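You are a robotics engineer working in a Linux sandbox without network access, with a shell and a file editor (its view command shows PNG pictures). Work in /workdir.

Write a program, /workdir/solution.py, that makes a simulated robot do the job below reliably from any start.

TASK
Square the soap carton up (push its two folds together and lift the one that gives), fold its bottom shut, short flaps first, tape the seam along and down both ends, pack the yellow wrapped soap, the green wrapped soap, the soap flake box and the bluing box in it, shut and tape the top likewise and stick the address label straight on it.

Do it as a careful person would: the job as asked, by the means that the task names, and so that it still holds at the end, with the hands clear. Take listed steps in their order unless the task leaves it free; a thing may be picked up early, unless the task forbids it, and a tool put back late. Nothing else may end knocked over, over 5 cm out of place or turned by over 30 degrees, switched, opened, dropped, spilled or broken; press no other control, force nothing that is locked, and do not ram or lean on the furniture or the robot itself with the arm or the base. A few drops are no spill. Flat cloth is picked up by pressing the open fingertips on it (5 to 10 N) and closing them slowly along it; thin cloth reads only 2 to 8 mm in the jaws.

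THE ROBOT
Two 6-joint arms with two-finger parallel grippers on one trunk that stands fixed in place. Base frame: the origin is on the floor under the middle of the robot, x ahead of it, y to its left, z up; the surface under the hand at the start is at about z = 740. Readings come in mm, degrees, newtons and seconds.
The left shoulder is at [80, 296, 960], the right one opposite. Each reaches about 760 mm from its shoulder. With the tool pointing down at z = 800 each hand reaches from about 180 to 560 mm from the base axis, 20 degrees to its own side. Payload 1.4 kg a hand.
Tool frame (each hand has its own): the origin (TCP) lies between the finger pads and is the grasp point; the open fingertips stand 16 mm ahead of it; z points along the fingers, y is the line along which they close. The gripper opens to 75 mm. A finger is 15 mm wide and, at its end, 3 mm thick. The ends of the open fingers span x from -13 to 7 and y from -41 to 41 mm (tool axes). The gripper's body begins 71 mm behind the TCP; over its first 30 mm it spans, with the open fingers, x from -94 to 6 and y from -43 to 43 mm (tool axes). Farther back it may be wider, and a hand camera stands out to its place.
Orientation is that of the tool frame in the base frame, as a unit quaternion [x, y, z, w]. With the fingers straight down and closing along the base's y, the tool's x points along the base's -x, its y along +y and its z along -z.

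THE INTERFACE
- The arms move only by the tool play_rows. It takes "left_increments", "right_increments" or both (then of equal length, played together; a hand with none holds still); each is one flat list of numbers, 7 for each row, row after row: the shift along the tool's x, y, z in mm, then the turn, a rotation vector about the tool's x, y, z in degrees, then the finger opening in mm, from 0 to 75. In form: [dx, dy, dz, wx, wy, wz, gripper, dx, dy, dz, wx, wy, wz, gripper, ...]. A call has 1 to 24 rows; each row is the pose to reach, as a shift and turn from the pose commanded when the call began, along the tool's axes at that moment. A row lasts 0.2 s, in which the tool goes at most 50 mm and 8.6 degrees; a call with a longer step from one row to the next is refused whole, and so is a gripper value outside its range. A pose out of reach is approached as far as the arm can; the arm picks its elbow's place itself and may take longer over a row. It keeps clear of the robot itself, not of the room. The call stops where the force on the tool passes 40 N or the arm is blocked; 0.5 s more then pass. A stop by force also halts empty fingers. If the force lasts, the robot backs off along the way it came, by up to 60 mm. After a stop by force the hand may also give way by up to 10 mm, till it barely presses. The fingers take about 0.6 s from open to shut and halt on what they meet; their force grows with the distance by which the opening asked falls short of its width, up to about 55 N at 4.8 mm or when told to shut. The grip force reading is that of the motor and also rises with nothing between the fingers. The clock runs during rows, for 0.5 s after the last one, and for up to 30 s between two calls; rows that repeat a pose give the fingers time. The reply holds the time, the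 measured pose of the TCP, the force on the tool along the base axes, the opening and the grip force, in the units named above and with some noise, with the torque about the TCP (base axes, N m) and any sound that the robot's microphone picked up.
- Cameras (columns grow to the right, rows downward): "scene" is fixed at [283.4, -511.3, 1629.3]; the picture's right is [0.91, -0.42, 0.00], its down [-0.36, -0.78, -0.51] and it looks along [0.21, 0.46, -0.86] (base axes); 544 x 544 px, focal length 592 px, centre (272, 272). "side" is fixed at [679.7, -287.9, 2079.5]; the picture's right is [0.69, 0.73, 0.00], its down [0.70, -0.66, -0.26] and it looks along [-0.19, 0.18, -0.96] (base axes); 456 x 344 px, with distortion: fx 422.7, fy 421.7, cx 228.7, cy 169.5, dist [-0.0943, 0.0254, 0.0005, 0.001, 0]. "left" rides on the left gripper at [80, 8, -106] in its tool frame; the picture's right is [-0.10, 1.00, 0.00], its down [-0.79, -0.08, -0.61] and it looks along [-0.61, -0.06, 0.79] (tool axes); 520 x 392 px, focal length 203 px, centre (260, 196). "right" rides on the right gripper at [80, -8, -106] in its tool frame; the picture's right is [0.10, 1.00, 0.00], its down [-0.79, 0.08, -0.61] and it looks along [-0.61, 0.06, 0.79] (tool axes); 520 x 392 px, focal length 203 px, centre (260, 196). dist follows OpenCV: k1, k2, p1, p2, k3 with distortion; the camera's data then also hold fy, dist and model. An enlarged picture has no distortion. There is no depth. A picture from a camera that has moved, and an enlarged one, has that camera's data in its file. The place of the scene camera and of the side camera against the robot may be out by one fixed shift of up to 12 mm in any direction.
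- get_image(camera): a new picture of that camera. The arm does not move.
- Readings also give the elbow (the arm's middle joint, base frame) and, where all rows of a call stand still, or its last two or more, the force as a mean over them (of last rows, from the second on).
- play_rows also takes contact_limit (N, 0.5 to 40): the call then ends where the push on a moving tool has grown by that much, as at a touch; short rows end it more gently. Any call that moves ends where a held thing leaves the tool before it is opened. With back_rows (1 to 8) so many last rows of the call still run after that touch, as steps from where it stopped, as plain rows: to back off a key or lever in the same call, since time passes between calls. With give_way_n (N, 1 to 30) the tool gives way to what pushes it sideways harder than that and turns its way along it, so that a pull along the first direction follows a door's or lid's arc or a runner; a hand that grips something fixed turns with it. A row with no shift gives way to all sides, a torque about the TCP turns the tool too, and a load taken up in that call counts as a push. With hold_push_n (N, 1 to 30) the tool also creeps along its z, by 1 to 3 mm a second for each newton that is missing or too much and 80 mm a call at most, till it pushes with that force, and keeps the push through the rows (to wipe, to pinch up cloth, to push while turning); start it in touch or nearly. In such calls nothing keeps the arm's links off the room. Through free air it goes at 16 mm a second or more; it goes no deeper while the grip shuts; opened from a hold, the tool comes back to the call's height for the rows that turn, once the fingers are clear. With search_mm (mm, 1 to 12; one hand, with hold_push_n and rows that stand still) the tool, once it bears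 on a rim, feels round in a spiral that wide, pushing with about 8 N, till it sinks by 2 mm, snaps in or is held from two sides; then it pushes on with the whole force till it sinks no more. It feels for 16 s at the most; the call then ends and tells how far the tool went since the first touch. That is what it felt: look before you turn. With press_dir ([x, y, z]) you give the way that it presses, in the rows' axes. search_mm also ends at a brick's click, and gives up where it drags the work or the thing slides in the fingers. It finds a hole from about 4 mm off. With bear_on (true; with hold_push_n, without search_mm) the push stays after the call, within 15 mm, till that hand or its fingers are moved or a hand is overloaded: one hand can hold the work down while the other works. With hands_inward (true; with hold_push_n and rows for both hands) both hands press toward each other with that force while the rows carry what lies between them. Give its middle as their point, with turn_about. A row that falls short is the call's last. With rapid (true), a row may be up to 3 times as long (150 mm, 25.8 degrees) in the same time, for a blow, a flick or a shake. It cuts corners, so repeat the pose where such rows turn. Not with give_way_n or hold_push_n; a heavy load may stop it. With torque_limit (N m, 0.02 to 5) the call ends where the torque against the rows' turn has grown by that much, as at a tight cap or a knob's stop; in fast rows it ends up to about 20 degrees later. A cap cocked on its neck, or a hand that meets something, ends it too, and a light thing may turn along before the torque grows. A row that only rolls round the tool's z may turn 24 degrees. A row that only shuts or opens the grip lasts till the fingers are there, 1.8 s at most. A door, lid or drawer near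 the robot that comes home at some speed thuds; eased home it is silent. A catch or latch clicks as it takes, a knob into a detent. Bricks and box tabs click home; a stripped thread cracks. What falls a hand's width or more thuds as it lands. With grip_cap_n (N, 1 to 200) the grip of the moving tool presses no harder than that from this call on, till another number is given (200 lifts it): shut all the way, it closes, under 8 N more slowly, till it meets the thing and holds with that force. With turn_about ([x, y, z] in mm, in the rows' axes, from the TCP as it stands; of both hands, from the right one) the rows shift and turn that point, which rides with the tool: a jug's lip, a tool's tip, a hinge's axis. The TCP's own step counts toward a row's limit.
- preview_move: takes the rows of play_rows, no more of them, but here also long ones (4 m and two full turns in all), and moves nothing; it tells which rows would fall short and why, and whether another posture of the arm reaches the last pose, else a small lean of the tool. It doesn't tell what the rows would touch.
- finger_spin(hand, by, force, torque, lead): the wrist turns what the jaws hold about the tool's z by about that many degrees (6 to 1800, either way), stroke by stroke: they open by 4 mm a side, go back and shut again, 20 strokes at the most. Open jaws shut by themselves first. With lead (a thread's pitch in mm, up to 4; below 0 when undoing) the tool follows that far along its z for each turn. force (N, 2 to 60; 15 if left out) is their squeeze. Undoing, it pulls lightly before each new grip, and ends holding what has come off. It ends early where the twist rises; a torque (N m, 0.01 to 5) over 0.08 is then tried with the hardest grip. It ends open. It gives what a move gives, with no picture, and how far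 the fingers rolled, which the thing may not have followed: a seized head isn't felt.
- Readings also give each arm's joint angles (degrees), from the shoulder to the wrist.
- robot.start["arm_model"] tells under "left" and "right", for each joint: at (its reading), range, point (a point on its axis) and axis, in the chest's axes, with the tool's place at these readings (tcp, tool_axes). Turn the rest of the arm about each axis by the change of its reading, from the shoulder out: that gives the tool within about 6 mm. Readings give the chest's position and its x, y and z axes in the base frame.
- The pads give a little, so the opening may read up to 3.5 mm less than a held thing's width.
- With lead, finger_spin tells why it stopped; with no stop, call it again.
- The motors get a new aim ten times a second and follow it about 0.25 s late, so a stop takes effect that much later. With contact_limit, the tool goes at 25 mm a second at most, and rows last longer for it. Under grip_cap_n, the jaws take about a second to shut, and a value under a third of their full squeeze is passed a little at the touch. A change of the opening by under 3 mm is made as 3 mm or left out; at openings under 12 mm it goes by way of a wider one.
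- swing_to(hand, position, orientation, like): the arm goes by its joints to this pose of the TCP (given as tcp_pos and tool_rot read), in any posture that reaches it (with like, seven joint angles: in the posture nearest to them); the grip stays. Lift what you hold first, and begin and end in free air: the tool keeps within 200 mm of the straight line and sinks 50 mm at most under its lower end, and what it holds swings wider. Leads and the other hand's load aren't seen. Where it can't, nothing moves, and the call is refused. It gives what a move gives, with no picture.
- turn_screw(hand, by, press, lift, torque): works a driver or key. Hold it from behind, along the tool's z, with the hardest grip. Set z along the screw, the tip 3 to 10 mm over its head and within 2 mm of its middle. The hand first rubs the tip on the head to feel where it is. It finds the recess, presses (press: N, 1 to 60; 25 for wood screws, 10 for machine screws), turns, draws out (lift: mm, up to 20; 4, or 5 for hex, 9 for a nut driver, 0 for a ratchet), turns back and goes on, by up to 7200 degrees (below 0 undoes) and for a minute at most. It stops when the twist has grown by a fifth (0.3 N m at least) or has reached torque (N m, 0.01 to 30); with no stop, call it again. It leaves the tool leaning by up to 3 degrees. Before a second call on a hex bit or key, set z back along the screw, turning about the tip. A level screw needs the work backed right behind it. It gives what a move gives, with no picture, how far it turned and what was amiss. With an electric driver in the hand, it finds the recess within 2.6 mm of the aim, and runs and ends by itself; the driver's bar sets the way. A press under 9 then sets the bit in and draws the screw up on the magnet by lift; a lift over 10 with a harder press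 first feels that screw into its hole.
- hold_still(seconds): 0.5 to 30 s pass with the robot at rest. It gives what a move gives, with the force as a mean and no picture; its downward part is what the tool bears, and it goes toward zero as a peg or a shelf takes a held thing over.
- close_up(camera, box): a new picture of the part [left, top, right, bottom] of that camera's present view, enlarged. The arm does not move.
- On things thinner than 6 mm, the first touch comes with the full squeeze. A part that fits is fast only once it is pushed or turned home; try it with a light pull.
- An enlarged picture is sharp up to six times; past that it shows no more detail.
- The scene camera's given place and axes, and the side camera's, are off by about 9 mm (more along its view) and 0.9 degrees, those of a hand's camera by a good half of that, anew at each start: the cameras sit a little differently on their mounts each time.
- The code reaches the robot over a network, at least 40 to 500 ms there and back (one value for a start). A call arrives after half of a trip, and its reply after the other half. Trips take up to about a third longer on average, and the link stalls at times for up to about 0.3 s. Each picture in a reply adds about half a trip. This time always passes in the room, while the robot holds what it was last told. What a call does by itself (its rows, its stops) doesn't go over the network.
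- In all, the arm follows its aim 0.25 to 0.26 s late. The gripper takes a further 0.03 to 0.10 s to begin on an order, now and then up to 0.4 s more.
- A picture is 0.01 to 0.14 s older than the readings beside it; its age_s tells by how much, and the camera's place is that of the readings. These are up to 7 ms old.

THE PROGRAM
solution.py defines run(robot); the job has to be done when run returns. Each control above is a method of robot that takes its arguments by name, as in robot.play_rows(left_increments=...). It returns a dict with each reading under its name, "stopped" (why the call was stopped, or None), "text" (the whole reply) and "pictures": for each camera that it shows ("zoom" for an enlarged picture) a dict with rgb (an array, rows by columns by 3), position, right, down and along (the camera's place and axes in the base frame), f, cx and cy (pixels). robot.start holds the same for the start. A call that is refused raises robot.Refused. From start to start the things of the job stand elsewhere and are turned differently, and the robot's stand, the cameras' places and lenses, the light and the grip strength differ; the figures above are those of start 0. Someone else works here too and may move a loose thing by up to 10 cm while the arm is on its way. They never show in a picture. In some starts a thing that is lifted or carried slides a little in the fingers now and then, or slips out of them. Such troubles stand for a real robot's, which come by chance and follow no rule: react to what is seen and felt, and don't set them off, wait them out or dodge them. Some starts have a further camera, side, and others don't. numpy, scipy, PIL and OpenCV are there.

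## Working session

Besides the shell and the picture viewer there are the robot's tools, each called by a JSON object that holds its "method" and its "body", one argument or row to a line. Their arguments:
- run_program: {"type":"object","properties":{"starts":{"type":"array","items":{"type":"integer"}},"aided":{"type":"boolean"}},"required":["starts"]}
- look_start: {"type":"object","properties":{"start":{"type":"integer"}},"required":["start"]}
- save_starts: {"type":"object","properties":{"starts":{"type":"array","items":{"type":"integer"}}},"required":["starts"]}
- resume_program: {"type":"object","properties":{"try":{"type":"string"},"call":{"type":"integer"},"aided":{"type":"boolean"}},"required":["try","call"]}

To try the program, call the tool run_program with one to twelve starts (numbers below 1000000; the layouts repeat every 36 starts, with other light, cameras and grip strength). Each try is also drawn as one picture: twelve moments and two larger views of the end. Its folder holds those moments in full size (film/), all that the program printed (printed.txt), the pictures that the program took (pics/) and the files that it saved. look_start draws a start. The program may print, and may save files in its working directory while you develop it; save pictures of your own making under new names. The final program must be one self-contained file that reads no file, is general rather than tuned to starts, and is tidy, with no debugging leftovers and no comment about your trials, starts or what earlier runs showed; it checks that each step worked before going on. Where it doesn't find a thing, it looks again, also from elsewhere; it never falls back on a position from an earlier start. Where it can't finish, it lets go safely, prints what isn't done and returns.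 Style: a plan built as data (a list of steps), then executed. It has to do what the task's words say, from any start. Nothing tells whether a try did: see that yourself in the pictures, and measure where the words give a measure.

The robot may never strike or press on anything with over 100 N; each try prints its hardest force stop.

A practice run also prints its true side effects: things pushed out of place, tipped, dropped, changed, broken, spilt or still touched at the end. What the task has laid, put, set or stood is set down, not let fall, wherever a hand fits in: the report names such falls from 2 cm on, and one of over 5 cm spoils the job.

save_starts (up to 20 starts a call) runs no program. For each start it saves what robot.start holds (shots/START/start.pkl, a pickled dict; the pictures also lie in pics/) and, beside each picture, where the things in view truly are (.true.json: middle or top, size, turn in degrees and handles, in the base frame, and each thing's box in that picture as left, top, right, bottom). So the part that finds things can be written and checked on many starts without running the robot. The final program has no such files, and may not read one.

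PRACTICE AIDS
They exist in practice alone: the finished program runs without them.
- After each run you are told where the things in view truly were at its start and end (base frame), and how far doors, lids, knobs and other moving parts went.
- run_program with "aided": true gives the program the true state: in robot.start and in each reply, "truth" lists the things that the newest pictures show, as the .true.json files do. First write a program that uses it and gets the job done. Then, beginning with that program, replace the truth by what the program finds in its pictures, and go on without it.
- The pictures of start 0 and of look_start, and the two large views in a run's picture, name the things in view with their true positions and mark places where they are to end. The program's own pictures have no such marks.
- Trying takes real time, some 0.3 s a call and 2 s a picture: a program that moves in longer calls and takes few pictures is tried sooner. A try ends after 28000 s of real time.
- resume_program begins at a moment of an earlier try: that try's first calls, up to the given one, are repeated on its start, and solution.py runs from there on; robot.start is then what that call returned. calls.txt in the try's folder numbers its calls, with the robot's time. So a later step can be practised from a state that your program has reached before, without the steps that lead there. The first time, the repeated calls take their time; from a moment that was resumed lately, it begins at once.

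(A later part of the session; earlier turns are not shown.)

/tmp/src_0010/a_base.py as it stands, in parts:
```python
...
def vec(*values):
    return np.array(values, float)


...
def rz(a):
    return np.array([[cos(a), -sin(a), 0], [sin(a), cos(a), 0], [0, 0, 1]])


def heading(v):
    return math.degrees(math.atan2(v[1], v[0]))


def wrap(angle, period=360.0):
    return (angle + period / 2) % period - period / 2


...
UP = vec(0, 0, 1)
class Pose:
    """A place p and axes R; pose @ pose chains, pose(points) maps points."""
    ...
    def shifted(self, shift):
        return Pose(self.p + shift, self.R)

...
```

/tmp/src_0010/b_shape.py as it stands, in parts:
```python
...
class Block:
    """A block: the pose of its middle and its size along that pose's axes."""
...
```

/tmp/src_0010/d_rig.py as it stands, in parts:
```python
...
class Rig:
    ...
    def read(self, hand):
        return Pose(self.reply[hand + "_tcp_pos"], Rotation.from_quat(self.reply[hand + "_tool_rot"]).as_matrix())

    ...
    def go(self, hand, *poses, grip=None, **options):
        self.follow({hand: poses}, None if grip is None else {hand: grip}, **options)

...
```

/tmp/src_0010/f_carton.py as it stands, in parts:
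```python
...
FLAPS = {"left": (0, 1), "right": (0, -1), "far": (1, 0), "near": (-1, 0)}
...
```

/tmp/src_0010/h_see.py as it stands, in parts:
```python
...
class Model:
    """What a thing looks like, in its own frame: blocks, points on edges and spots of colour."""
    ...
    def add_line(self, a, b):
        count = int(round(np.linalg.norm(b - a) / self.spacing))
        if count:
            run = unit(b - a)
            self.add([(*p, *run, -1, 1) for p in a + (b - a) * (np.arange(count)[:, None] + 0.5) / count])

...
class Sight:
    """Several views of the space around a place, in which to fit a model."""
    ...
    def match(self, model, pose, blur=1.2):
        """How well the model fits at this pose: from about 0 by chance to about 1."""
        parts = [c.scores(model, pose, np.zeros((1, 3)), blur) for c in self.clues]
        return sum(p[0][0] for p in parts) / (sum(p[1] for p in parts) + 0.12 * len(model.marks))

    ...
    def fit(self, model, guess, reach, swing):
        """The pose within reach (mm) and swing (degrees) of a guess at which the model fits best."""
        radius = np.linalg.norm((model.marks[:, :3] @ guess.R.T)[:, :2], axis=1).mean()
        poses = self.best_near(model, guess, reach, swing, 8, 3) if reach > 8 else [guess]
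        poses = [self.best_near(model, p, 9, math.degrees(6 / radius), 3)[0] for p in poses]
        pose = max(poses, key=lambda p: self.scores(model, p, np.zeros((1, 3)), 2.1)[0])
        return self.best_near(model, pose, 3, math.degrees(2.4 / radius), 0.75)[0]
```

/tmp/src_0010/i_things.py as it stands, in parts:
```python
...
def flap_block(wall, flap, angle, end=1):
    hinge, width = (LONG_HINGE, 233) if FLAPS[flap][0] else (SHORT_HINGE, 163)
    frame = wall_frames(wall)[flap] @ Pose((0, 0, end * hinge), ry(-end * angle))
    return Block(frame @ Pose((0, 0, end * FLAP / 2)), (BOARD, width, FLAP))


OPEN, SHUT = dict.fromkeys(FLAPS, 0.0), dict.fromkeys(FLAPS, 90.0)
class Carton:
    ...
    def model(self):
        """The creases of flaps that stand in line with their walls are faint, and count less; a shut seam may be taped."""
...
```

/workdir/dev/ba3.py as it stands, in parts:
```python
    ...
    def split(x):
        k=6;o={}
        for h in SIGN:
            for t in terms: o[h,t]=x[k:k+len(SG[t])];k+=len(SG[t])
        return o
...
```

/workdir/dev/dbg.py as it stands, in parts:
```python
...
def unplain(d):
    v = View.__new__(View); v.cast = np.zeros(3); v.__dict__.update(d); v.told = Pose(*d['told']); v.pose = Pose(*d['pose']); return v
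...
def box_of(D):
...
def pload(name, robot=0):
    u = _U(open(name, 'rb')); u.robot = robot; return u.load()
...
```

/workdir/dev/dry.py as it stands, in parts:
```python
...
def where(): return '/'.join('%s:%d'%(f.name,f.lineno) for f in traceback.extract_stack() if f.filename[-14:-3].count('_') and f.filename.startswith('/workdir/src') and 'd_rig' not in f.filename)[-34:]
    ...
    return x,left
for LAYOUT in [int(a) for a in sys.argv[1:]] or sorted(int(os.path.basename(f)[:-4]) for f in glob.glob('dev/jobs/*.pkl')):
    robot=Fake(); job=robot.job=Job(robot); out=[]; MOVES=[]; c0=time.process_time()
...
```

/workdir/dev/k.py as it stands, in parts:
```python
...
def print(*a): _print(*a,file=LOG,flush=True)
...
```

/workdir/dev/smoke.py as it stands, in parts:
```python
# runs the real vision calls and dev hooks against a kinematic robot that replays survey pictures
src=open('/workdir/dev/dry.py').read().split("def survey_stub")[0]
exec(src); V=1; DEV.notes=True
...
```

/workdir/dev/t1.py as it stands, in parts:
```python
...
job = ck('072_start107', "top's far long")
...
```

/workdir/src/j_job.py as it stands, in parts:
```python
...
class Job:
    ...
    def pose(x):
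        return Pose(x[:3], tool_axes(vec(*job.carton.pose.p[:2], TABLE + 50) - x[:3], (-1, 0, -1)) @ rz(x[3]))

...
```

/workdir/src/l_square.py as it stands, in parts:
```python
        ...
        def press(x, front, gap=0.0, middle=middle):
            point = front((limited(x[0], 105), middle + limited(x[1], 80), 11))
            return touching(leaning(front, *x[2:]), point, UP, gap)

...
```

```bash
cd /workdir; for s in 109 119; do echo == $s; W=130 dev/lg 073 $s "--- 18" | grep -vE "^ gun|LAG|^ [lr] t=" | head -34; done; grep -h "label grip l\|label off l" runs/07[123]*/log.txt | sed 's/.*\(grip\|off\) l.* op \([0-9.]*\).*/\1 \2/' | tr '\n' ';'
```

```text
== 109
--- 18 tape the top
 weak 0.18
 v1028_carton m=0.18 slr [420 -201.2 792.2] 36.4 moved 9 0.3 err [5.7 -7.5 0.2] 0.6 TRUE [414.3 -193.7 792 ] yaw 35.8 top [0 0 100
 pressed l t=1038 p [365.2 -129.6 861.4] err [34.5 -50.8 69.2] [-12.9 -9.7 0.2] F [1.3 -0.1 16.4] op 54.3 room 56
 pressed r t=1038 p [495.5 -321.7 911.5] err [-0.2 -2.2 -0.6] [0.1 -0 -0.3] F [0.8 -0.2 0 ] op 0.0 room 11
 weak 0.20
 v1037_carton m=0.20 slr [414.2 -194 792.2] 36.4 moved 9 0.0 err [-0.4 -0.8 0.2] 0.6 TRUE [414.6 -193.2 792 ] yaw 35.8 top [0 0 10
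 far hold [60 40 40 -60] 0.8
 v1045_thing m=0.92 sr [454.8 -581.4 769 ] moved 4 0.7 red tape gun err [-1.6 1.6 0 ] -0.3 tilt 0
 weak 0.15
 v1137_carton m=0.15 slr [415 -194.8 792.2] 36.1 moved 1 0.3 err [0.4 -1.5 0.2] 0.3 TRUE [414.6 -193.2 792 ] yaw 35.8 top [0 0 100
 weak 0.16
 v1144_carton m=0.16 slr [415 -194.8 792.2] 36.1 moved 1 0.3 err [0.4 -1.5 0.2] 0.3 TRUE [414.6 -193.2 792 ] yaw 35.8 top [0 0 100
TROUBLE tape the top the carton is not to be seen as it should stand [('tape', 2543), ('see_carton', 1430)]
 weak 0.17
 v1153_carton m=0.17 slr [415 -194.8 792.2] 35.8 moved 1 0.6 err [0.4 -1.5 0.2] -0.0 TRUE [414.6 -193.2 792 ] yaw 35.8 top [0 0 10
 weak 0.17
 v1160_carton m=0.17 slr [415 -194.8 792.2] 35.8 moved 1 0.6 err [0.4 -1.5 0.2] -0.0 TRUE [414.6 -193.2 792 ] yaw 35.8 top [0 0 10
 weak 0.20
 v1170_carton m=0.20 slr [416.5 -194 792.2] 35.5 moved 2 0.3 err [2 -0.8 0.2] -0.3 TRUE [414.5 -193.2 792 ] yaw 35.8 top [0 0 100]
 pressed l t=1180 p [350.2 -104.5 861.5] err [21.9 -33.7 68 ] [-9.4 -6.3 -0.3] F [-3 3.8 21.4] op 55.3 room 59
 pressed r t=1180 p [254.3 -354.4 952.3] err [-0.7 0.6 0.3] [-0.3 -0.1 0.2] F [0.3 -1.7 0 ] op 51.9 room 21
 v1180_carton m=0.25 slr [415.8 -193.2 792.2] 35.2 moved 1 0.3 err [1 -0 0.2] -0.6 TRUE [414.8 -193.2 792 ] yaw 35.8 top [0 0 100]
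 far hold [60 40 40 -60] 0.0
 v1190_thing m=0.93 sr [454.8 -582.9 769 ] moved 2 0.5 red tape gun err [-1.8 2.3 0 ] -0.8 tilt 0
 weak 0.16
 v1281_carton m=0.16 slr [415 -195.5 792.2] 35.8 moved 2 0.6 err [-0.1 -1.7 0.2] -0.0 TRUE [415.1 -193.8 792 ] yaw 35.8 top [0 0 1
 tape s [29 30 31 28 -99 -99 18 -99 -99 -99 -99 -99] l [21 29 42 54 57 49 32 19 -99 -99 62 62] r [31 22 16 20 23 20 17 19 -99 -99 
DONE 18 tape the top call 643 t=1289.3 real 1889 cpu 255
--- 19 put the tape gun back
 shift gun [232 10 0 0 0 0 0] 0.0 [44.9 22.3]
 v1292_thing m=0.79 sr [454 -584.4 769 ] moved 2 0.4 red tape gun err [-1.7 3 0 ] -0.2 tilt 0
 v1310_thing m=0.77 sr [460.3 -584.5 769 ] moved 3 0.4 red tape gun err [1 2.8 0 ] -0.7 tilt 0
DONE 19 put the tape gun back call 659 t=1313.5 real 1911 cpu 258
== 119
--- 18 tape the top
 weak 0.20
 v1016_carton m=0.20 slr [437 -189.5 792.2] 32.1 moved 3 0.9 err [-0 -1.7 0.2] 0.6 TRUE [437 -187.8 792 ] yaw 31.5 top [0 0 100] w
 pressed l t=1026 p [389.1 -113.8 860.1] err [37.4 -49 67.9] [-12.2 -10 0 ] F [0 0.8 14.7] op 54.5 room 55
 pressed r t=1026 p [507.5 -320.1 910 ] err [0.5 -0.6 -2.1] [0.1 0.3 -0.3] F [4 -0.8 0.5] op 0.0 room 8
 weak 0.20
 v1026_carton m=0.20 slr [435.5 -185.8 792.2] 31.4 moved 4 0.6 err [-0.8 1.6 0.2] -0.1 TRUE [436.3 -187.3 792 ] yaw 31.5 top [0 0 
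 far hold [72.8 53.4 47.7 -47.5] 0.8
 v1034_thing m=0.69 sr [472.8 -643.6 769 ] moved 5 1.0 red tape gun err [-0.8 3 0 ] -1.2 tilt 0
 weak 0.12
 v1128_carton m=0.12 slr [432.8 -180.8 792.2] 35.4 moved 6 4.0 err [0.5 -1.4 0.2] 0.6 TRUE [432.3 -179.3 792 ] yaw 34.8 top [0 0 1
 weak 0.12
 v1135_carton m=0.12 slr [432.5 -180.5 792.2] 35.1 moved 6 3.7 err [0.2 -1.2 0.2] 0.3 TRUE [432.3 -179.3 792 ] yaw 34.8 top [0 0 1
TROUBLE tape the top the carton is not to be seen as it should stand [('tape', 2543), ('see_carton', 1430)]
 weak 0.12
 v1144_carton m=0.12 slr [431.8 -182 792.2] 36.1 moved 5 4.6 err [-0.5 -2.7 0.2] 1.2 TRUE [432.3 -179.3 792 ] yaw 34.8 top [0 0 10
 weak 0.13
 v1165_carton m=0.13 slr [432.5 -182 792.2] 36.1 moved 5 4.6 err [0.2 -2.7 0.2] 1.2 TRUE [432.3 -179.3 792 ] yaw 34.8 top [0 0 100
TROUBLE look again the carton is not to be seen as it should stand [('look_again', 2713), ('see_carton', 1430)]
 weak 0.16
 v1185_carton m=0.16 slr [432.5 -180 792.2] 34.8 moved 6 3.4 err [0.2 -0.7 0.2] -0.0 TRUE [432.3 -179.3 792 ] yaw 34.8 top [0 0 10
 weak 0.16
 v1194_carton m=0.16 slr [432.5 -180.8 792.2] 34.8 moved 6 3.4 err [0.2 -1.4 0.2] -0.0 TRUE [432.3 -179.3 792 ] yaw 34.8 top [0 0 
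 weak 0.16
 v1202_carton m=0.16 slr [433.2 -180 792.2] 35.1 moved 1 0.3 err [1.1 -0.5 0.2] 0.3 TRUE [432.1 -179.5 792 ] yaw 34.8 top [0 0 100
 pressed l t=1212 p [366.9 -90.6 860.3] err [23.2 -32.7 66.5] [-8.9 -6.5 0.1] F [-3 3.4 21.5] op 55.0 room 59
 pressed r t=1212 p [255.2 -355 952 ] err [0.2 -0 -0 ] [-0.3 -0.2 0.1] F [0.4 -0.1 -0.3] op 51.8 room 19
 weak 0.18
 v1211_carton m=0.18 slr [431.8 -178.5 792.2] 35.1 moved 2 0.0 err [-0.4 1 0.2] 0.3 TRUE [432.1 -179.5 792 ] yaw 34.8 top [0 0 100
 far hold [60 40 40 -60] 0.0
 v1224_thing m=0.71 sr [473.5 -646.6 769 ] moved 3 1.2 red tape gun err [-1.5 2.7 0 ] -1.4 tilt 0
 weak 0.12
 v1314_carton m=0.12 slr [432.5 -180 792.2] 35.8 moved 2 0.6 err [0.5 -0.9 0.2] 0.2 TRUE [432 -179.1 792 ] yaw 35.6 top [0 0 100] 
 weak 0.12
grip 0.3;off 0.3;grip 0.0;off 0.0;grip 0.0;off 0.0;grip 0.3;off 0.3;grip 0.3;off 0.3;grip 0.2;off 0.2;grip 0.3;off 0.3;grip 0.3;off 0.3;grip 0.2;off 0.2;grip 0.2;off 0.2;grip 0.3;off 0.3;grip 0.2;off 0.2;grip 0.3;off 0.3;grip 0.2;off 0.2;grip 0.1;off 0.1;
```

```bash
cd /workdir; W=150 dev/lg 071 78 "stick the label" | grep -vE " r t=" | head -24; grep -h "label grip l" runs/07[23]*/log.txt | sed 's/  */ /g' | cut -c1-120; grep -h -B1 "label grip l" runs/07[23]*/log.txt | grep thing| sed 's/  */ /g' | cut -c1-120; python3 -c "
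import cv2,numpy as np
cv2.imwrite('dev/t.png',np.vstack([cv2.imread('runs/073_start119/v1128_carton.png'),cv2.imread('runs/073_start109/v1137_carton.png')]))"
```

```text
--- 19 stick the label on
 v1054_thing m=0.77 sl [599.5 1.2 815 ] moved 2 0.5 address label err [0.7 1.8 0 ] 0.6 tilt 0
 LAG l 65 F 16.1 settle
 LAG l 99 F 17.9 settle
 LAG l 123 F 22.3 settle
 LAG l 60 F 8.9 settle
 LAG l 92 F 12.7 settle
 LAG l 114 F 17.1 settle
 LAG l 114 F 16.8 set_grip
 label grip l t=1070 p [553.9 -9.5 842.6] err [35.9 -37.1 89.7] [-15.9 -14 1.6] F [-1.3 1.7 16.7] op 0.0 room 44
 label off l t=1075 p [493 -0.1 894.7] err [-1 0.7 -7.1] [0.4 0.5 -0 ] F [4.2 -4.4 -2.6] op 0.0 room 40
TROUBLE stick the label on the fingers missed the label [('stick_label', 2460), ('take_label', 2451)]
 l t=1075 p [493 -0.1 894.7] err [-1 0.7 -7.1] [0.4 0.5 -0 ] F [4.2 -4.4 -2.6] op 0.0 room 40
 v1080_carton m=0.31 slr [413.8 -201 792.2] 41.2 moved 11 6.7 err [-0.2 -1.9 0.2] 0.1 TRUE [414 -199.1 792 ] yaw 41.0 top [0 0 100] walls 89.3 {'bb': 
 v1086_thing m=0.78 sl [599.5 0.5 815 ] moved 1 0.0 address label err [0.7 1.1 0 ] 0.6 tilt 0
 LAG l 64 F 15.8 settle
 LAG l 94 F 18.1 settle
 LAG l 128 F 21.8 settle
 LAG l 61 F 8.0 settle
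 label grip l t=1102 p [544.1 -3.9 822.8] err [9.3 -14.6 35.6] [-3.5 -5.5 -0 ] F [-2.2 -0.9 8.2] op 0.0 room 46
 label off l t=1106 p [493.4 -0.4 896.4] err [-0.6 1.1 -5.4] [0.3 0.2 -0.1] F [1.9 -1.2 -1.6] op 0.0 room 40
TROUBLE stick the label on the fingers missed the label [('stick_label', 2460), ('take_label', 2451)]
 l t=1106 p [493.4 -0.4 896.4] err [-0.6 1.1 -5.4] [0.3 0.2 -0.1] F [1.9 -1.2 -1.6] op 0.0 room 40
 v1112_carton m=0.33 slr [412.2 -206.8 792.2] 44.2 moved 6 3.0 err [-0.3 -1.6 0.2] 0.7 TRUE [412.5 -205.1 792 ] yaw 43.4 top [0 0 100] walls 89.3 {'bb
 label grip l t=1111 p [524.1 6.2 839. ] err [ 8.2 -4.6 16.6] [-0.5 -2.8 0. ] F [-1.1 -0.4 3.2] op 0.2 room 56
 label grip l t=1215 p [609.9 131. 831.2] err [ 2.2 -1.9 11.1] [ 0.5 -1.7 0.6] F [-0.9 0.7 1.9] op 0.3 room 41
 label grip l t=1205 p [500.9 90.1 836.2] err [ 2.1 0.4 15.5] [ 2.4 -2.8 -0.2] F [ 0.7 -4.4 3.6] op 0.3 room 25
 label grip l t=1326 p [571.8 67.5 830.6] err [ 2.8 -2.3 12.1] [-0.1 -2. 0.2] F [-4.8 1.6 2.5] op 0.2 room 40
 label grip l t=1172 p [558.1 70.9 829.3] err [ 3.9 -1.2 10.6] [-0.1 -1.8 0.3] F [ 0.1 -0.3 2. ] op 0.2 room 45
 label grip l t=1107 p [575.6 80.1 831.8] err [ 2.1 -0.4 14.3] [ 0.9 -1.7 0.7] F [-2.3 -0.8 4. ] op 0.3 room 32
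 label grip l t=1528 p [604.6 -12.1 836.2] err [ 3.3 -3.6 18.9] [-0.2 -2.1 0. ] F [-3.3 0.8 4.7] op 0.2 room 53
 label grip l t=1125 p [538.6 94.5 827.9] err [ 2.5 -2.5 8.6] [-0.4 -2. 0.1] F [-3.1 1.8 2.5] op 0.3 room 34
 label grip l t=1137 p [654.2 56.2 836.4] err [ 1.2 -3.5 7.8] [ 0.9 -1.1 0.2] F [ 1.1 -1.5 0. ] op 0.2 room 17
 label grip l t=1162 p [633. 78.4 830.3] err [ 2.1 -1.6 11. ] [ 0. -2.1 0.3] F [-4.4 1.1 2.9] op 0.1 room 34
 v1101_thing m=0.78 sl [571.8 0.2 815. ] moved 1 0.5 address label err [ 0.3 -0. 0. ] -0.3 tilt 0
 v1204_thing m=0.78 sl [664. 136.2 815. ] moved 0 0.0 address label err [0.3 0.1 0. ] 0.4 tilt 0
 v1194_thing m=0.63 sl [550.5 109.8 815. ] moved 2 0.5 address label err [1.6 0.3 0. ] -0.8 tilt 0
 v1317_thing m=0.88 sl [624.8 63.2 815. ] moved 1 0.0 address label err [-0.1 -0.1 0. ] -0.1 tilt 0
 v1161_thing m=0.86 sl [611.5 67.5 815. ] moved 2 0.0 address label err [-0.9 -0.4 0. ] 0.2 tilt 0
 v1095_thing m=0.92 sl [626.8 98.2 815. ] moved 1 0.5 address label err [-0.2 -0.2 0. ] 0.5 tilt 0
 v1516_thing m=0.86 sl [658. -15.5 815. ] moved 1 0.0 address label err [-1.2 0.3 0. ] 0.2 tilt 0
 v1115_thing m=0.69 sl [590.8 82.8 815. ] moved 1 0.0 address label err [0.5 0.7 0. ] 0.2 tilt 0
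 v1122_thing m=0.85 sl [704. 75.5 815. ] moved 0 0.5 address label err [0.9 0.2 0. ] -1.0 tilt 0
 v1153_thing m=0.71 sl [686. 77.5 815. ] moved 3 0.5 address label err [ 1. -1.4 0. ] -0.4 tilt 0
```

View /workdir/dev/t.png

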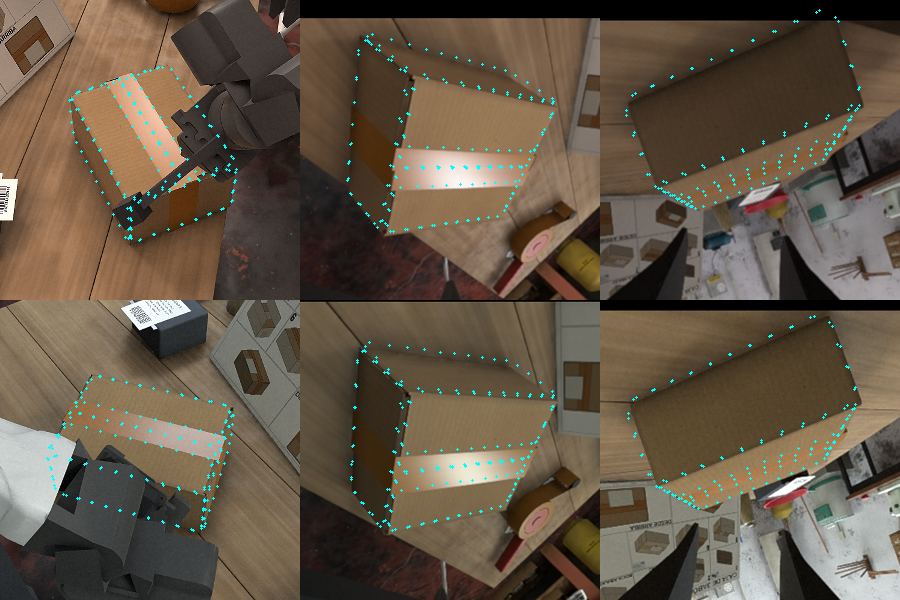

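```bash
cd /workdir; export OMP_NUM_THREADS=1 OPENBLAS_NUM_THREADS=1; cat > dev/t2.py <<'EOF'
exec(open('/workdir/dev/lib.py').read())
def simple(c, w=0.5):
    body = Block(Pose(), (177, 247, 104.5))
    low = [flap_block(90, f, c.lower[f], -1) for f in FLAPS] * (c.lower != SHUT)
    m = Model([body] + low, 14 if not low else 18)
    if low: m.marks[np.abs(m.marks[:, 2] + 50) < 5, 7] *= np.where(np.abs(m.marks[np.abs(m.marks[:, 2] + 50) < 5, 5]) < .5, 0.3, 1)
    n = len(m.marks)
    for x in (-24, 24): m.add_line(vec(x, -120, 52.25), vec(x, 120, 52.25))
    m.marks[n:, 7] = w
    return m
rows = []
for f in sorted(glob.glob('/workdir/runs/073*/v*_carton.pkl') + glob.glob('/workdir/runs/072*/v*_carton.pkl')):
    d = pload(f); seen = d['seen']
    if seen.upper != SHUT: continue
    K = box_of(d['truth'])
    views = [unplain(v) for v in d['views']]; sight = Sight(views, seen.pose.p, 300, d['obstacles'])
    out = []
    for m in (seen.model(), simple(seen, 0.0), simple(seen, 0.4)):
        p = sight.fit(m, d['before'].pose, 32, 10)
        wrong = sight.fit(m, Pose(seen.pose.p + (50, 60, 0), rz(30) @ seen.pose.R), 32, 10)
        out += [sight.match(m, p), sight.match(m, wrong), np.linalg.norm((p.p - K.p)[:2]) if K else np.nan, abs(wrap(heading(p.R[:, 1]) - heading(K.R[:, 1]))) if K else np.nan]
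    rows.append([seen.lower == SHUT] + out)
R = np.array(rows); np.set_printoptions(precision=2)
for top in (0, 1):
    S = R[R[:, 0] == top]; print('top' if top else 'bottom', len(S))
    for k in range(3):
        a, b, c, e = S[:, 1 + 4 * k:5 + 4 * k].T
        print('  true', np.percentile(a, (0, 10, 50)), 'false', np.percentile(b, (50, 90, 100)), 'err', np.nanpercentile(c, (50, 90, 100)), 'yaw', np.nanpercentile(e, (50, 90, 100)))
EOF
python3 dev/t2.py > /tmp/t2.txt 2>&1 &
python3 - <<'EOF'
s=open('dev/dry.py').read()
s=s.replace("for LAYOUT in [int(a)", '''if os.environ.get('OFF'):
    _carry=carry; OFF=[float(v) for v in os.environ['OFF'].split(',')]
    def carry(job,*a):
        _carry(job,*a); P=job.carton.pose; job.carton.pose=Pose(P.p+(OFF[0],OFF[1],0),rz(OFF[2])@P.R)
    def bring_to_work(job,*a): pass
def slide(rig,hand,press,shift):
    rig.go(hand,press.shifted(14*UP),press,press.shifted(shift),press.shifted(shift+45*UP)); return shift
for LAYOUT in [int(a)''')
open('dev/dry.py','w').write(s)
EOF
for o in 0,0,-9 0,0,-18 0,0,9 0,0,18 35,0,0 -35,0,0 0,35,0 0,-35,0; do echo OFF $o; OFF=$o python3 dev/dry.py 9 2>&1 | cut -c1-160; done; wait; cat /tmp/t2.txt
```

```text
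OFF 0,0,-9
layout 9 sim 953 s, 131 pics, cpu 51 s* g s b 
   tape the bottom: {'arms': -9} 
   tape the top: {'strain far_hold_plan': -12, 'l~feeder': -13, 'arms': -1}
OFF 0,0,-18
layout 9 sim 289 s, 50 pics, cpu 14 s* 
   TROUBLE tape the bottom: out of reach for the left hand ['tape', 'run_tape', 'travel', 'travel'] 
   tape the bottom: {'strain far_hold_plan': -98}
OFF 0,0,9
layout 9 sim 958 s, 131 pics, cpu 47 s* g s b 
   tape the bottom: {'r~robot': 0} 
   turn it upright: {'l~robot': -23} 
   fold the top's near long flap: {'strain fold_long_flap': -16, 'l~robot': -15} 
   tape the top: {'strain far_hold_plan': -9, 'r~robot': -3}
OFF 0,0,18
layout 9 sim 961 s, 131 pics, cpu 57 s* g s b 
   tape the bottom: {'strain far_hold_plan': -10, 'r~clutter': -14, 'r~robot': -23} 
   turn it upright: {'strain carry': -9, 'l~robot': -37} 
   fold the top's short flaps: {'strain keeping_plan': -11, 'arms': -1} 
   fold the top's near long flap: {'strain fold_long_flap': -18, 'l~robot': -15} 
   tape the top: {'strain far_hold_plan': -27, 'r~clutter': -18, 'r~robot': -28}
OFF 35,0,0
layout 9 sim 953 s, 131 pics, cpu 64 s* g s b 
   tape the bottom: {'r~clutter': 2, 'arms': 0} 
   tape the top: {'r~clutter': -1, 'l~feeder': 0}
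OFF -35,0,0
layout 9 sim 964 s, 131 pics, cpu 62 s* g s b 
   tape the bottom: {'r~robot': 1} 
   turn it upright: {'l~robot': -39} 
   fold the top's near long flap: {'strain fold_long_flap': -17, 'l~robot': -10} 
   tape the top: {'r~robot': -1}
OFF 0,35,0
layout 9 sim 984 s, 133 pics, cpu 65 s* y g s b 
   fold the top's near long flap: {'strain fold_long_flap': -12} 
   tape the top: {'r~robot': 1}
OFF 0,-35,0
layout 9 sim 969 s, 131 pics, cpu 58 s* g s b 
   fold the top's near long flap: {'strain fold_long_flap': -11}
bottom 31
  true [0.2  0.2  0.24] false [0.09 0.13 0.14] err [1.73 3.65 4.39] yaw [0.41 1.33 2.35]
  true [0.22 0.23 0.29] false [0.11 0.15 0.17] err [1.6  3.43 4.62] yaw [0.3  0.66 1.16]
  true [0.22 0.24 0.29] false [0.1  0.15 0.17] err [1.6  3.43 3.93] yaw [0.27 0.66 1.16]
top 66
  true [0.12 0.14 0.18] false [0.04 0.06 0.08] err [1.94 3.24 6.36] yaw [0.53 1.15 1.72]
  true [0.16 0.18 0.24] false [0.07 0.1  0.12] err [ 4.48 10.02 10.92] yaw [0.41 1.32 4.03]
  true [0.13 0.16 0.24] false [0.06 0.09 0.12] err [ 3.2   7.22 10.18] yaw [0.3  1.05 4.03]
```

```bash
cd /workdir; W=130 dev/lg 073 122 "--- 3" | grep -E "slide|thing|on top|slid |TROUBLE|DONE|put l" | grep -vE "(on top|slid) . .*p \[[23]..\.. [-]?3" | head -44; for s in 109 118 119 120 121 117; do echo == $s; W=130 dev/lg 073 $s | grep -E -A3 "slide" | grep -E "slide|thing" | head -8; done
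```

```text
 slide bluing left [-75 0 0] [-61.6 18.7 -14.3] 1.5 1.9
 slide bluing right [-75 0 0] [62.7 -46 -15 ] 1.5 0.0
 v0086_thing m=0.86 sr [607.8 105.2 756 ] moved 2 1.0 bluing box err [2.2 0.7 0 ] -0.6 tilt 0
 LAG r 62 F 8.1 slide
 on top r t=92 p [600.6 101.1 781.4] err [19.5 13.9 41.9] [4 -5.9 -0.1] F [-4.5 -4.7 4.9] op 0.0 room 15
 LAG r 60 F 8.2 slide
 LAG r 54 F 5.1 slide
 slid r t=96 p [530.6 94.6 754.9] err [14.7 6.6 18.3] [2.2 -3.8 -0.7] F [5.1 3.5 -0.4] op 0.0 room 39
 v0098_thing m=0.20 sr [536.7 91.6 756 ] moved 6 10.1 bluing box err [-27 -17.8 -7 ] 4.6 tilt 90
 slide soap f right [-120 0 0] [81.1 -51.2 -16.4] 153.1 0.9
 v0112_thing m=0.66 sr [729.2 -51.8 759 ] moved 4 0.7 soap flake box err [2.9 -1.7 0 ] 0.2 tilt 0
 LAG r 67 F 7.0 slide
 on top r t=120 p [720.1 -54.4 784.3] err [24.2 9.6 48.5] [2.5 -7.7 0.3] F [-4.5 -1.2 5.2] op 0.0 room 14
 LAG r 67 F 7.8 slide
 LAG r 66 F 5.6 slide
 LAG r 65 F 7.8 slide
 LAG r 63 F 6.0 slide
 LAG r 60 F 5.0 slide
 slid r t=127 p [579.3 -62.4 753 ] err [12 2.5 15.8] [0.7 -3.7 -0.4] F [3.2 1.2 0.1] op 0.0 room 38
 v0129_thing m=0.24 sr [610.9 -57.8 759 ] moved 27 5.6 soap flake box err [-9.2 -2 -7 ] 10.8 tilt 90
 slide soap f left [-30 52 0] [61.3 -41.5 -15.6] 114.1 0.0
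 v0143_thing m=0.77 sl [621 -56.8 766 ] moved 2 0.0 soap flake box err [0.8 -1 0 ] 0.2 tilt 90
 LAG l 58 F 8.4 slide
 on top l t=148 p [615.7 -46.6 804.2] err [17.6 -12.9 40.4] [-4 -5.2 -0.3] F [-5.5 3.7 5.2] op 0.0 room 17
 LAG l 59 F 8.3 slide
 LAG l 56 F 7.9 slide
 LAG l 54 F 6.7 slide
 slid l t=152 p [587.6 3.2 804.2] err [24.8 -23 43.4] [-5.9 -7.1 -0.7] F [4.7 -3.8 2.8] op 0.0 room 44
 v0155_thing m=0.78 sl [592.1 -11.2 766 ] moved 6 0.0 soap flake box err [1 -1.1 0 ] 0.2 tilt 90
 slide soap f left [0 15 0] [46.4 -34 -15 ] 110.9 0.0
 v0160_thing m=0.78 sl [591.4 -11.2 766 ] moved 1 0.0 soap flake box err [0.3 -1.1 0 ] 0.2 tilt 90
 on top l t=166 p [586.8 -3.4 805.9] err [14.8 -12.3 31.7] [-3.5 -4.4 -0.6] F [5.6 -0.3 6.5] op 0.0 room 19
 slid l t=168 p [589.7 12.1 806.2] err [16 -23.6 35.8] [-5.3 -5.5 -1.3] F [5.1 -3.5 4.8] op 0.0 room 23
 v0170_thing m=0.72 sl [593.2 1.5 766 ] moved 3 0.0 soap flake box err [1.8 -0.3 0 ] 0.2 tilt 90
 slide soap f left [-3.9 14.5 0 ] [-101.4 26.4 -19 ] 101.6 0.8
 v0181_thing m=0.73 sl [592.5 -0.7 766 ] moved 2 0.8 soap flake box err [1.1 -2.6 0 ] -0.6 tilt 90
 on top l t=187 p [586.9 6.3 807.5] err [16.9 -9.1 30.5] [-2.6 -4.7 -0.3] F [-6.6 2.5 4.6] op 0.0 room 8
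 slid l t=189 p [586 19.7 807.4] err [23.6 -23.6 35.4] [-4.7 -7.5 -2.2] F [5.4 -5 4.6] op 0.0 room 7
 v0191_thing m=0.70 sl [591.3 12.1 766 ] moved 4 0.8 soap flake box err [1.7 0.2 0 ] -0.8 tilt 90
 v0200_thing m=0.60 sl [590.5 12.8 766 ] moved 1 0.0 soap flake box err [0.9 1 0 ] -0.8 tilt 90
 put l t=221 p [368.2 225.8 764.5] err [-2.7 1.3 3.5] [0.2 0.4 -0.4] F [-0.5 0.5 6.1] op 37.4 room 15
DONE 3 bring the goods within reach call 118 t=225.9 real 482 cpu 87
DONE 4 square the carton up call 139 t=275.9 real 553 cpu 96
DONE 5 turn it bottom up call 161 t=325.1 real 647 cpu 110
== 109
 slide bluing left [-31.8 31.8 0 ] [-25.1 5 -16.9] 0.9 0.1
 v0132_thing m=0.86 sl [525.8 46.5 756 ] moved 2 2.1 bluing box err [2.2 0.2 0 ] -2.3 tilt 0
== 118
 slide soap f left [0 15 0] [0 0 -15] 0.3 0.0
 v0090_thing m=0.67 sl [388.2 71.8 759 ] moved 1 0.0 soap flake box err [0.8 0.3 0 ] -0.0 tilt 0
== 119
== 120
 slide bluing left [-26 15 0] [-18.7 4.9 -21.4] 0.6 0.2
 slide bluing left [-29 7.8 0 ] [-18.5 4.8 -21.4] 0.6 0.2
 slide bluing left [-30 0 0] [-17 4.6 -21.4] 0.6 0.2
 slide bluing left [-29 -7.8 0 ] [-11.2 4.1 -22 ] 0.6 0.2
 slide bluing right [-29 -7.8 0 ] [38 -21.3 -19.2] 0.6 0.2
 v0185_thing m=0.86 sr [485.8 101 756 ] moved 3 2.0 bluing box err [1.9 2.6 0 ] 0.8 tilt 0
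== 121
== 117
 slide soap f left [-13 7.5 0 ] [0 0 -15] 0.3 0.0
 v0123_thing m=0.75 sl [325.2 189 759 ] moved 2 0.7 soap flake box err [0.4 0.1 0 ] -0.1 tilt 0
```

```bash
cd /workdir; W=170 dev/lg 073 120 "--- 1 " | head -24; W=170 dev/lg 073 120 "--- 11 " | head -24
```

```text
--- 1 make room
places [398 -214 740] 4.0 route 2 work [429 -175 740] cost 4.8 2.6
 v0064_thing m=0.88 sl [317 -35 759] moved 3 0.8 wrapped soap err [-2 -2.3 0 ] 0.5 tilt 0
TROUBLE make room the fingers missed the yellow wrapped soap [('make_room', 1876), ('shift_good', 1735), ('pick', 1595)]
 l t=74 p [322.7 -30 761.4] err [-1.3 2.3 -1.6] [0.2 -0.1 -0.1] F [-0.6 1 0.5] op 0.0 room 22
 r t=74 p [317.1 -384 995.2] err [-0.4 -0.3 -1.1] [-0.1 0 0.2] F [2.1 0.1 1.3] op 74.9 room 12
 v0080_carton m=0.33 slr [481.5 -280.4 746.5] -13.0 moved 1 0.0 wall 2 err [-0.4 -0.4 -0.5] 0.1 TRUE [481.9 -280 747 ] yaw -13.0 top [97 -23 0] walls 2.0 {}
places [398 -214 740] 8.0 route 2 work [429 -175 740] cost 4.8 2.6
 v0089_thing m=0.08 sl [322.2 -40 759 ] moved 7 26.5 wrapped soap err [12.5 -98.1 0 ] -29.0 tilt 0
 searched yellow wrapped soap 0.6949465246093262
 v0093_thing m=0.97 sl [309 57.5 759 ] moved 1 0.0 wrapped soap err [-0.8 -0.6 0 ] 0.2 tilt 0
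 put l t=116 p [400.6 217.6 761.1] err [-1.6 0.8 0.6] [0 -0 0.1] F [-1.7 1.6 0.7] op 43.8 room 50
 put r t=116 p [253.3 -354.8 950 ] err [-1.7 0.4 -2 ] [-0.1 0.2 -0.4] F [0 -0.8 0.6] op 74.9 room 19
 v0126_thing m=0.83 sl [442.5 0.2 759 ] moved 1 0.0 soap flake box err [-0.7 -0.1 0 ] 0.6 tilt 0
 put l t=147 p [506.9 239.8 758.1] err [-1.2 1.2 1.9] [0 -0 -0] F [0.4 -1.3 3 ] op 51.1 room 42
 put r t=147 p [253 -354.6 949.6] err [-2 0.6 -2.4] [0 0.2 -0.4] F [0 0.1 0.2] op 74.9 room 19
DONE 1 make room call 80 t=152.0 real 336 cpu 58
--- 2 draw the flat carton near
 v0157_carton m=0.41 slr [481.5 -281.2 746.5] -13.2 moved 1 0.2 wall 2 err [-0.4 -1.2 -0.5] -0.2 TRUE [481.9 -280 747 ] yaw -13.0 top [97 -23 0] walls 2.0 {}
 LAG l 61 F 8.2 draw_near
 LAG l 66 F 8.0 draw_near
 dragged l t=166 p [353.5 -150.3 762.4] err [45 -26.3 40.4] [-7.4 -8.2 3.2] F [4.8 -0.6 6.4] op 0.0 room 13
 dragged r t=166 p [414.7 -387.9 768.9] err [24.2 3.3 16.3] [1 -5.5 -0.2] F [6.7 -0.1 8.1] op 0.0 room 37
 v0168_carton m=0.37 slr [417.1 -292.4 746.5] 6.5 moved 9 1.5 wall 2 err [-0.1 -2.2 -0.5] -0.6 TRUE [417.2 -290.1 747 ] yaw 7.1 top [99 12 0] walls 2.0 {}
--- 11 pack the yellow wrapped soap
 v0591_thing m=0.80 sl [407.5 212.5 759 ] moved 0 0.0 wrapped soap err [0.5 3 0 ] -0.4 tilt 0
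 put l t=606 p [310.6 82.8 761.3] err [-2.1 1.5 2.3] [0.2 -0.1 -0 ] F [-0.3 1.1 4.5] op 43.8 room 55
 put r t=606 p [253.8 -355.1 951.4] err [-1.2 -0.1 -0.6] [-0.2 0.2 0 ] F [1.8 -1.3 0.8] op 0.0 room 14
 v0609_carton m=0.31 slr [421 -185.2 792.2] 37.6 moved 4 0.3 err [0.9 0.7 0.2] 0.6 TRUE [420.1 -185.9 792 ] yaw 37.0 top [0 0 100] walls 89.5 {'bb': 90, 'bt': 1, 'fb': 91
 v0620_thing m=0.83 sr [321.2 77.5 759 ] moved 4 0.1 wrapped soap err [1.9 1.2 0 ] -0.3 tilt 0
STOP ['stopped in row 4 (right hand): the held thing left the tool; the commanded pose is now the measured one']
TROUBLE pack the yellow wrapped soap stopped: stopped in row 4 (right hand): the held thing left the tool; the commanded pose is now the measured one [('pack', 1765), ('p
 l t=631 p [329.5 327 995.8] err [-0.2 3.4 -0.5] [0.7 0 -0.4] F [-0.3 0.6 -0.1] op 65.8 room 16
 r t=631 p [312.9 84.4 821.1] err [0 0 0] [0 0 0] F [-0.9 -1.6 -0.2] op 19.9 room 21
 v0641_carton m=0.24 slr [420.2 -185.2 792.2] 37.6 moved 1 0.0 err [-0.1 0.5 0.2] 0.6 TRUE [420.3 -185.8 792 ] yaw 37.0 top [0 0 100] walls 89.5 {'bb': 90, 'bt': 1, 'rb':
 in carton yellow wrapped soap 0.2182948423563622 [-8.6 11.2 -26.2]
 searched yellow wrapped soap 0.5098255932345073
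 v0647_carton m=0.28 slr [420.2 -187.5 792.2] 37.6 moved 2 0.0 err [-0.1 -1.7 0.2] 0.6 TRUE [420.3 -185.8 792 ] yaw 37.0 top [0 0 100] walls 89.5 {'bb': 90, 'bt': 1, 'fb'
 v0660_thing m=0.75 sr [316.2 73 759 ] moved 5 2.7 wrapped soap err [0.8 0.8 0 ] -3.1 tilt 0
 put l t=680 p [328.2 325.2 989.9] err [-1.5 1.6 -6.4] [0.3 1 0 ] F [-0.8 -0.7 -0.6] op 65.8 room 16
 put r t=680 p [452 -174.8 773.2] err [-6.2 -0.5 1.7] [-0.4 1.1 0.3] F [-0.7 0.1 4 ] op 43.8 room 49
 v0684_thing m=0.71 sr [460.6 -184.9 766 ] moved 1 0.8 wrapped soap err [1.9 -3.6 -3 ] 0.0 tilt 8
DONE 11 pack the yellow wrapped soap call 374 t=686.4 real 1211 cpu 193
--- 12 pack the green wrapped soap
 v0691_thing m=0.95 sl [338.5 165.2 759 ] moved 1 0.0 wrapped soap err [-0.6 0.4 0 ] 0.3 tilt 0
 put l t=712 p [319.7 82.7 762.4] err [-6.2 3.4 0.9] [0.3 1 -0.2] F [-2.5 1.3 7.6] op 43.8 room 23
 put r t=712 p [453.9 -177.3 971.9] err [0.4 -1.3 -1.6] [-0.3 -0 0.2] F [1.7 0.4 -0.8] op 52.8 room 19
STOP ['stops so far: 1, the hardest at 40 N', 'stopped in row 1 (left hand): the force on the tool passed its limit at 40 N (the readings are from after the stop); the co
```

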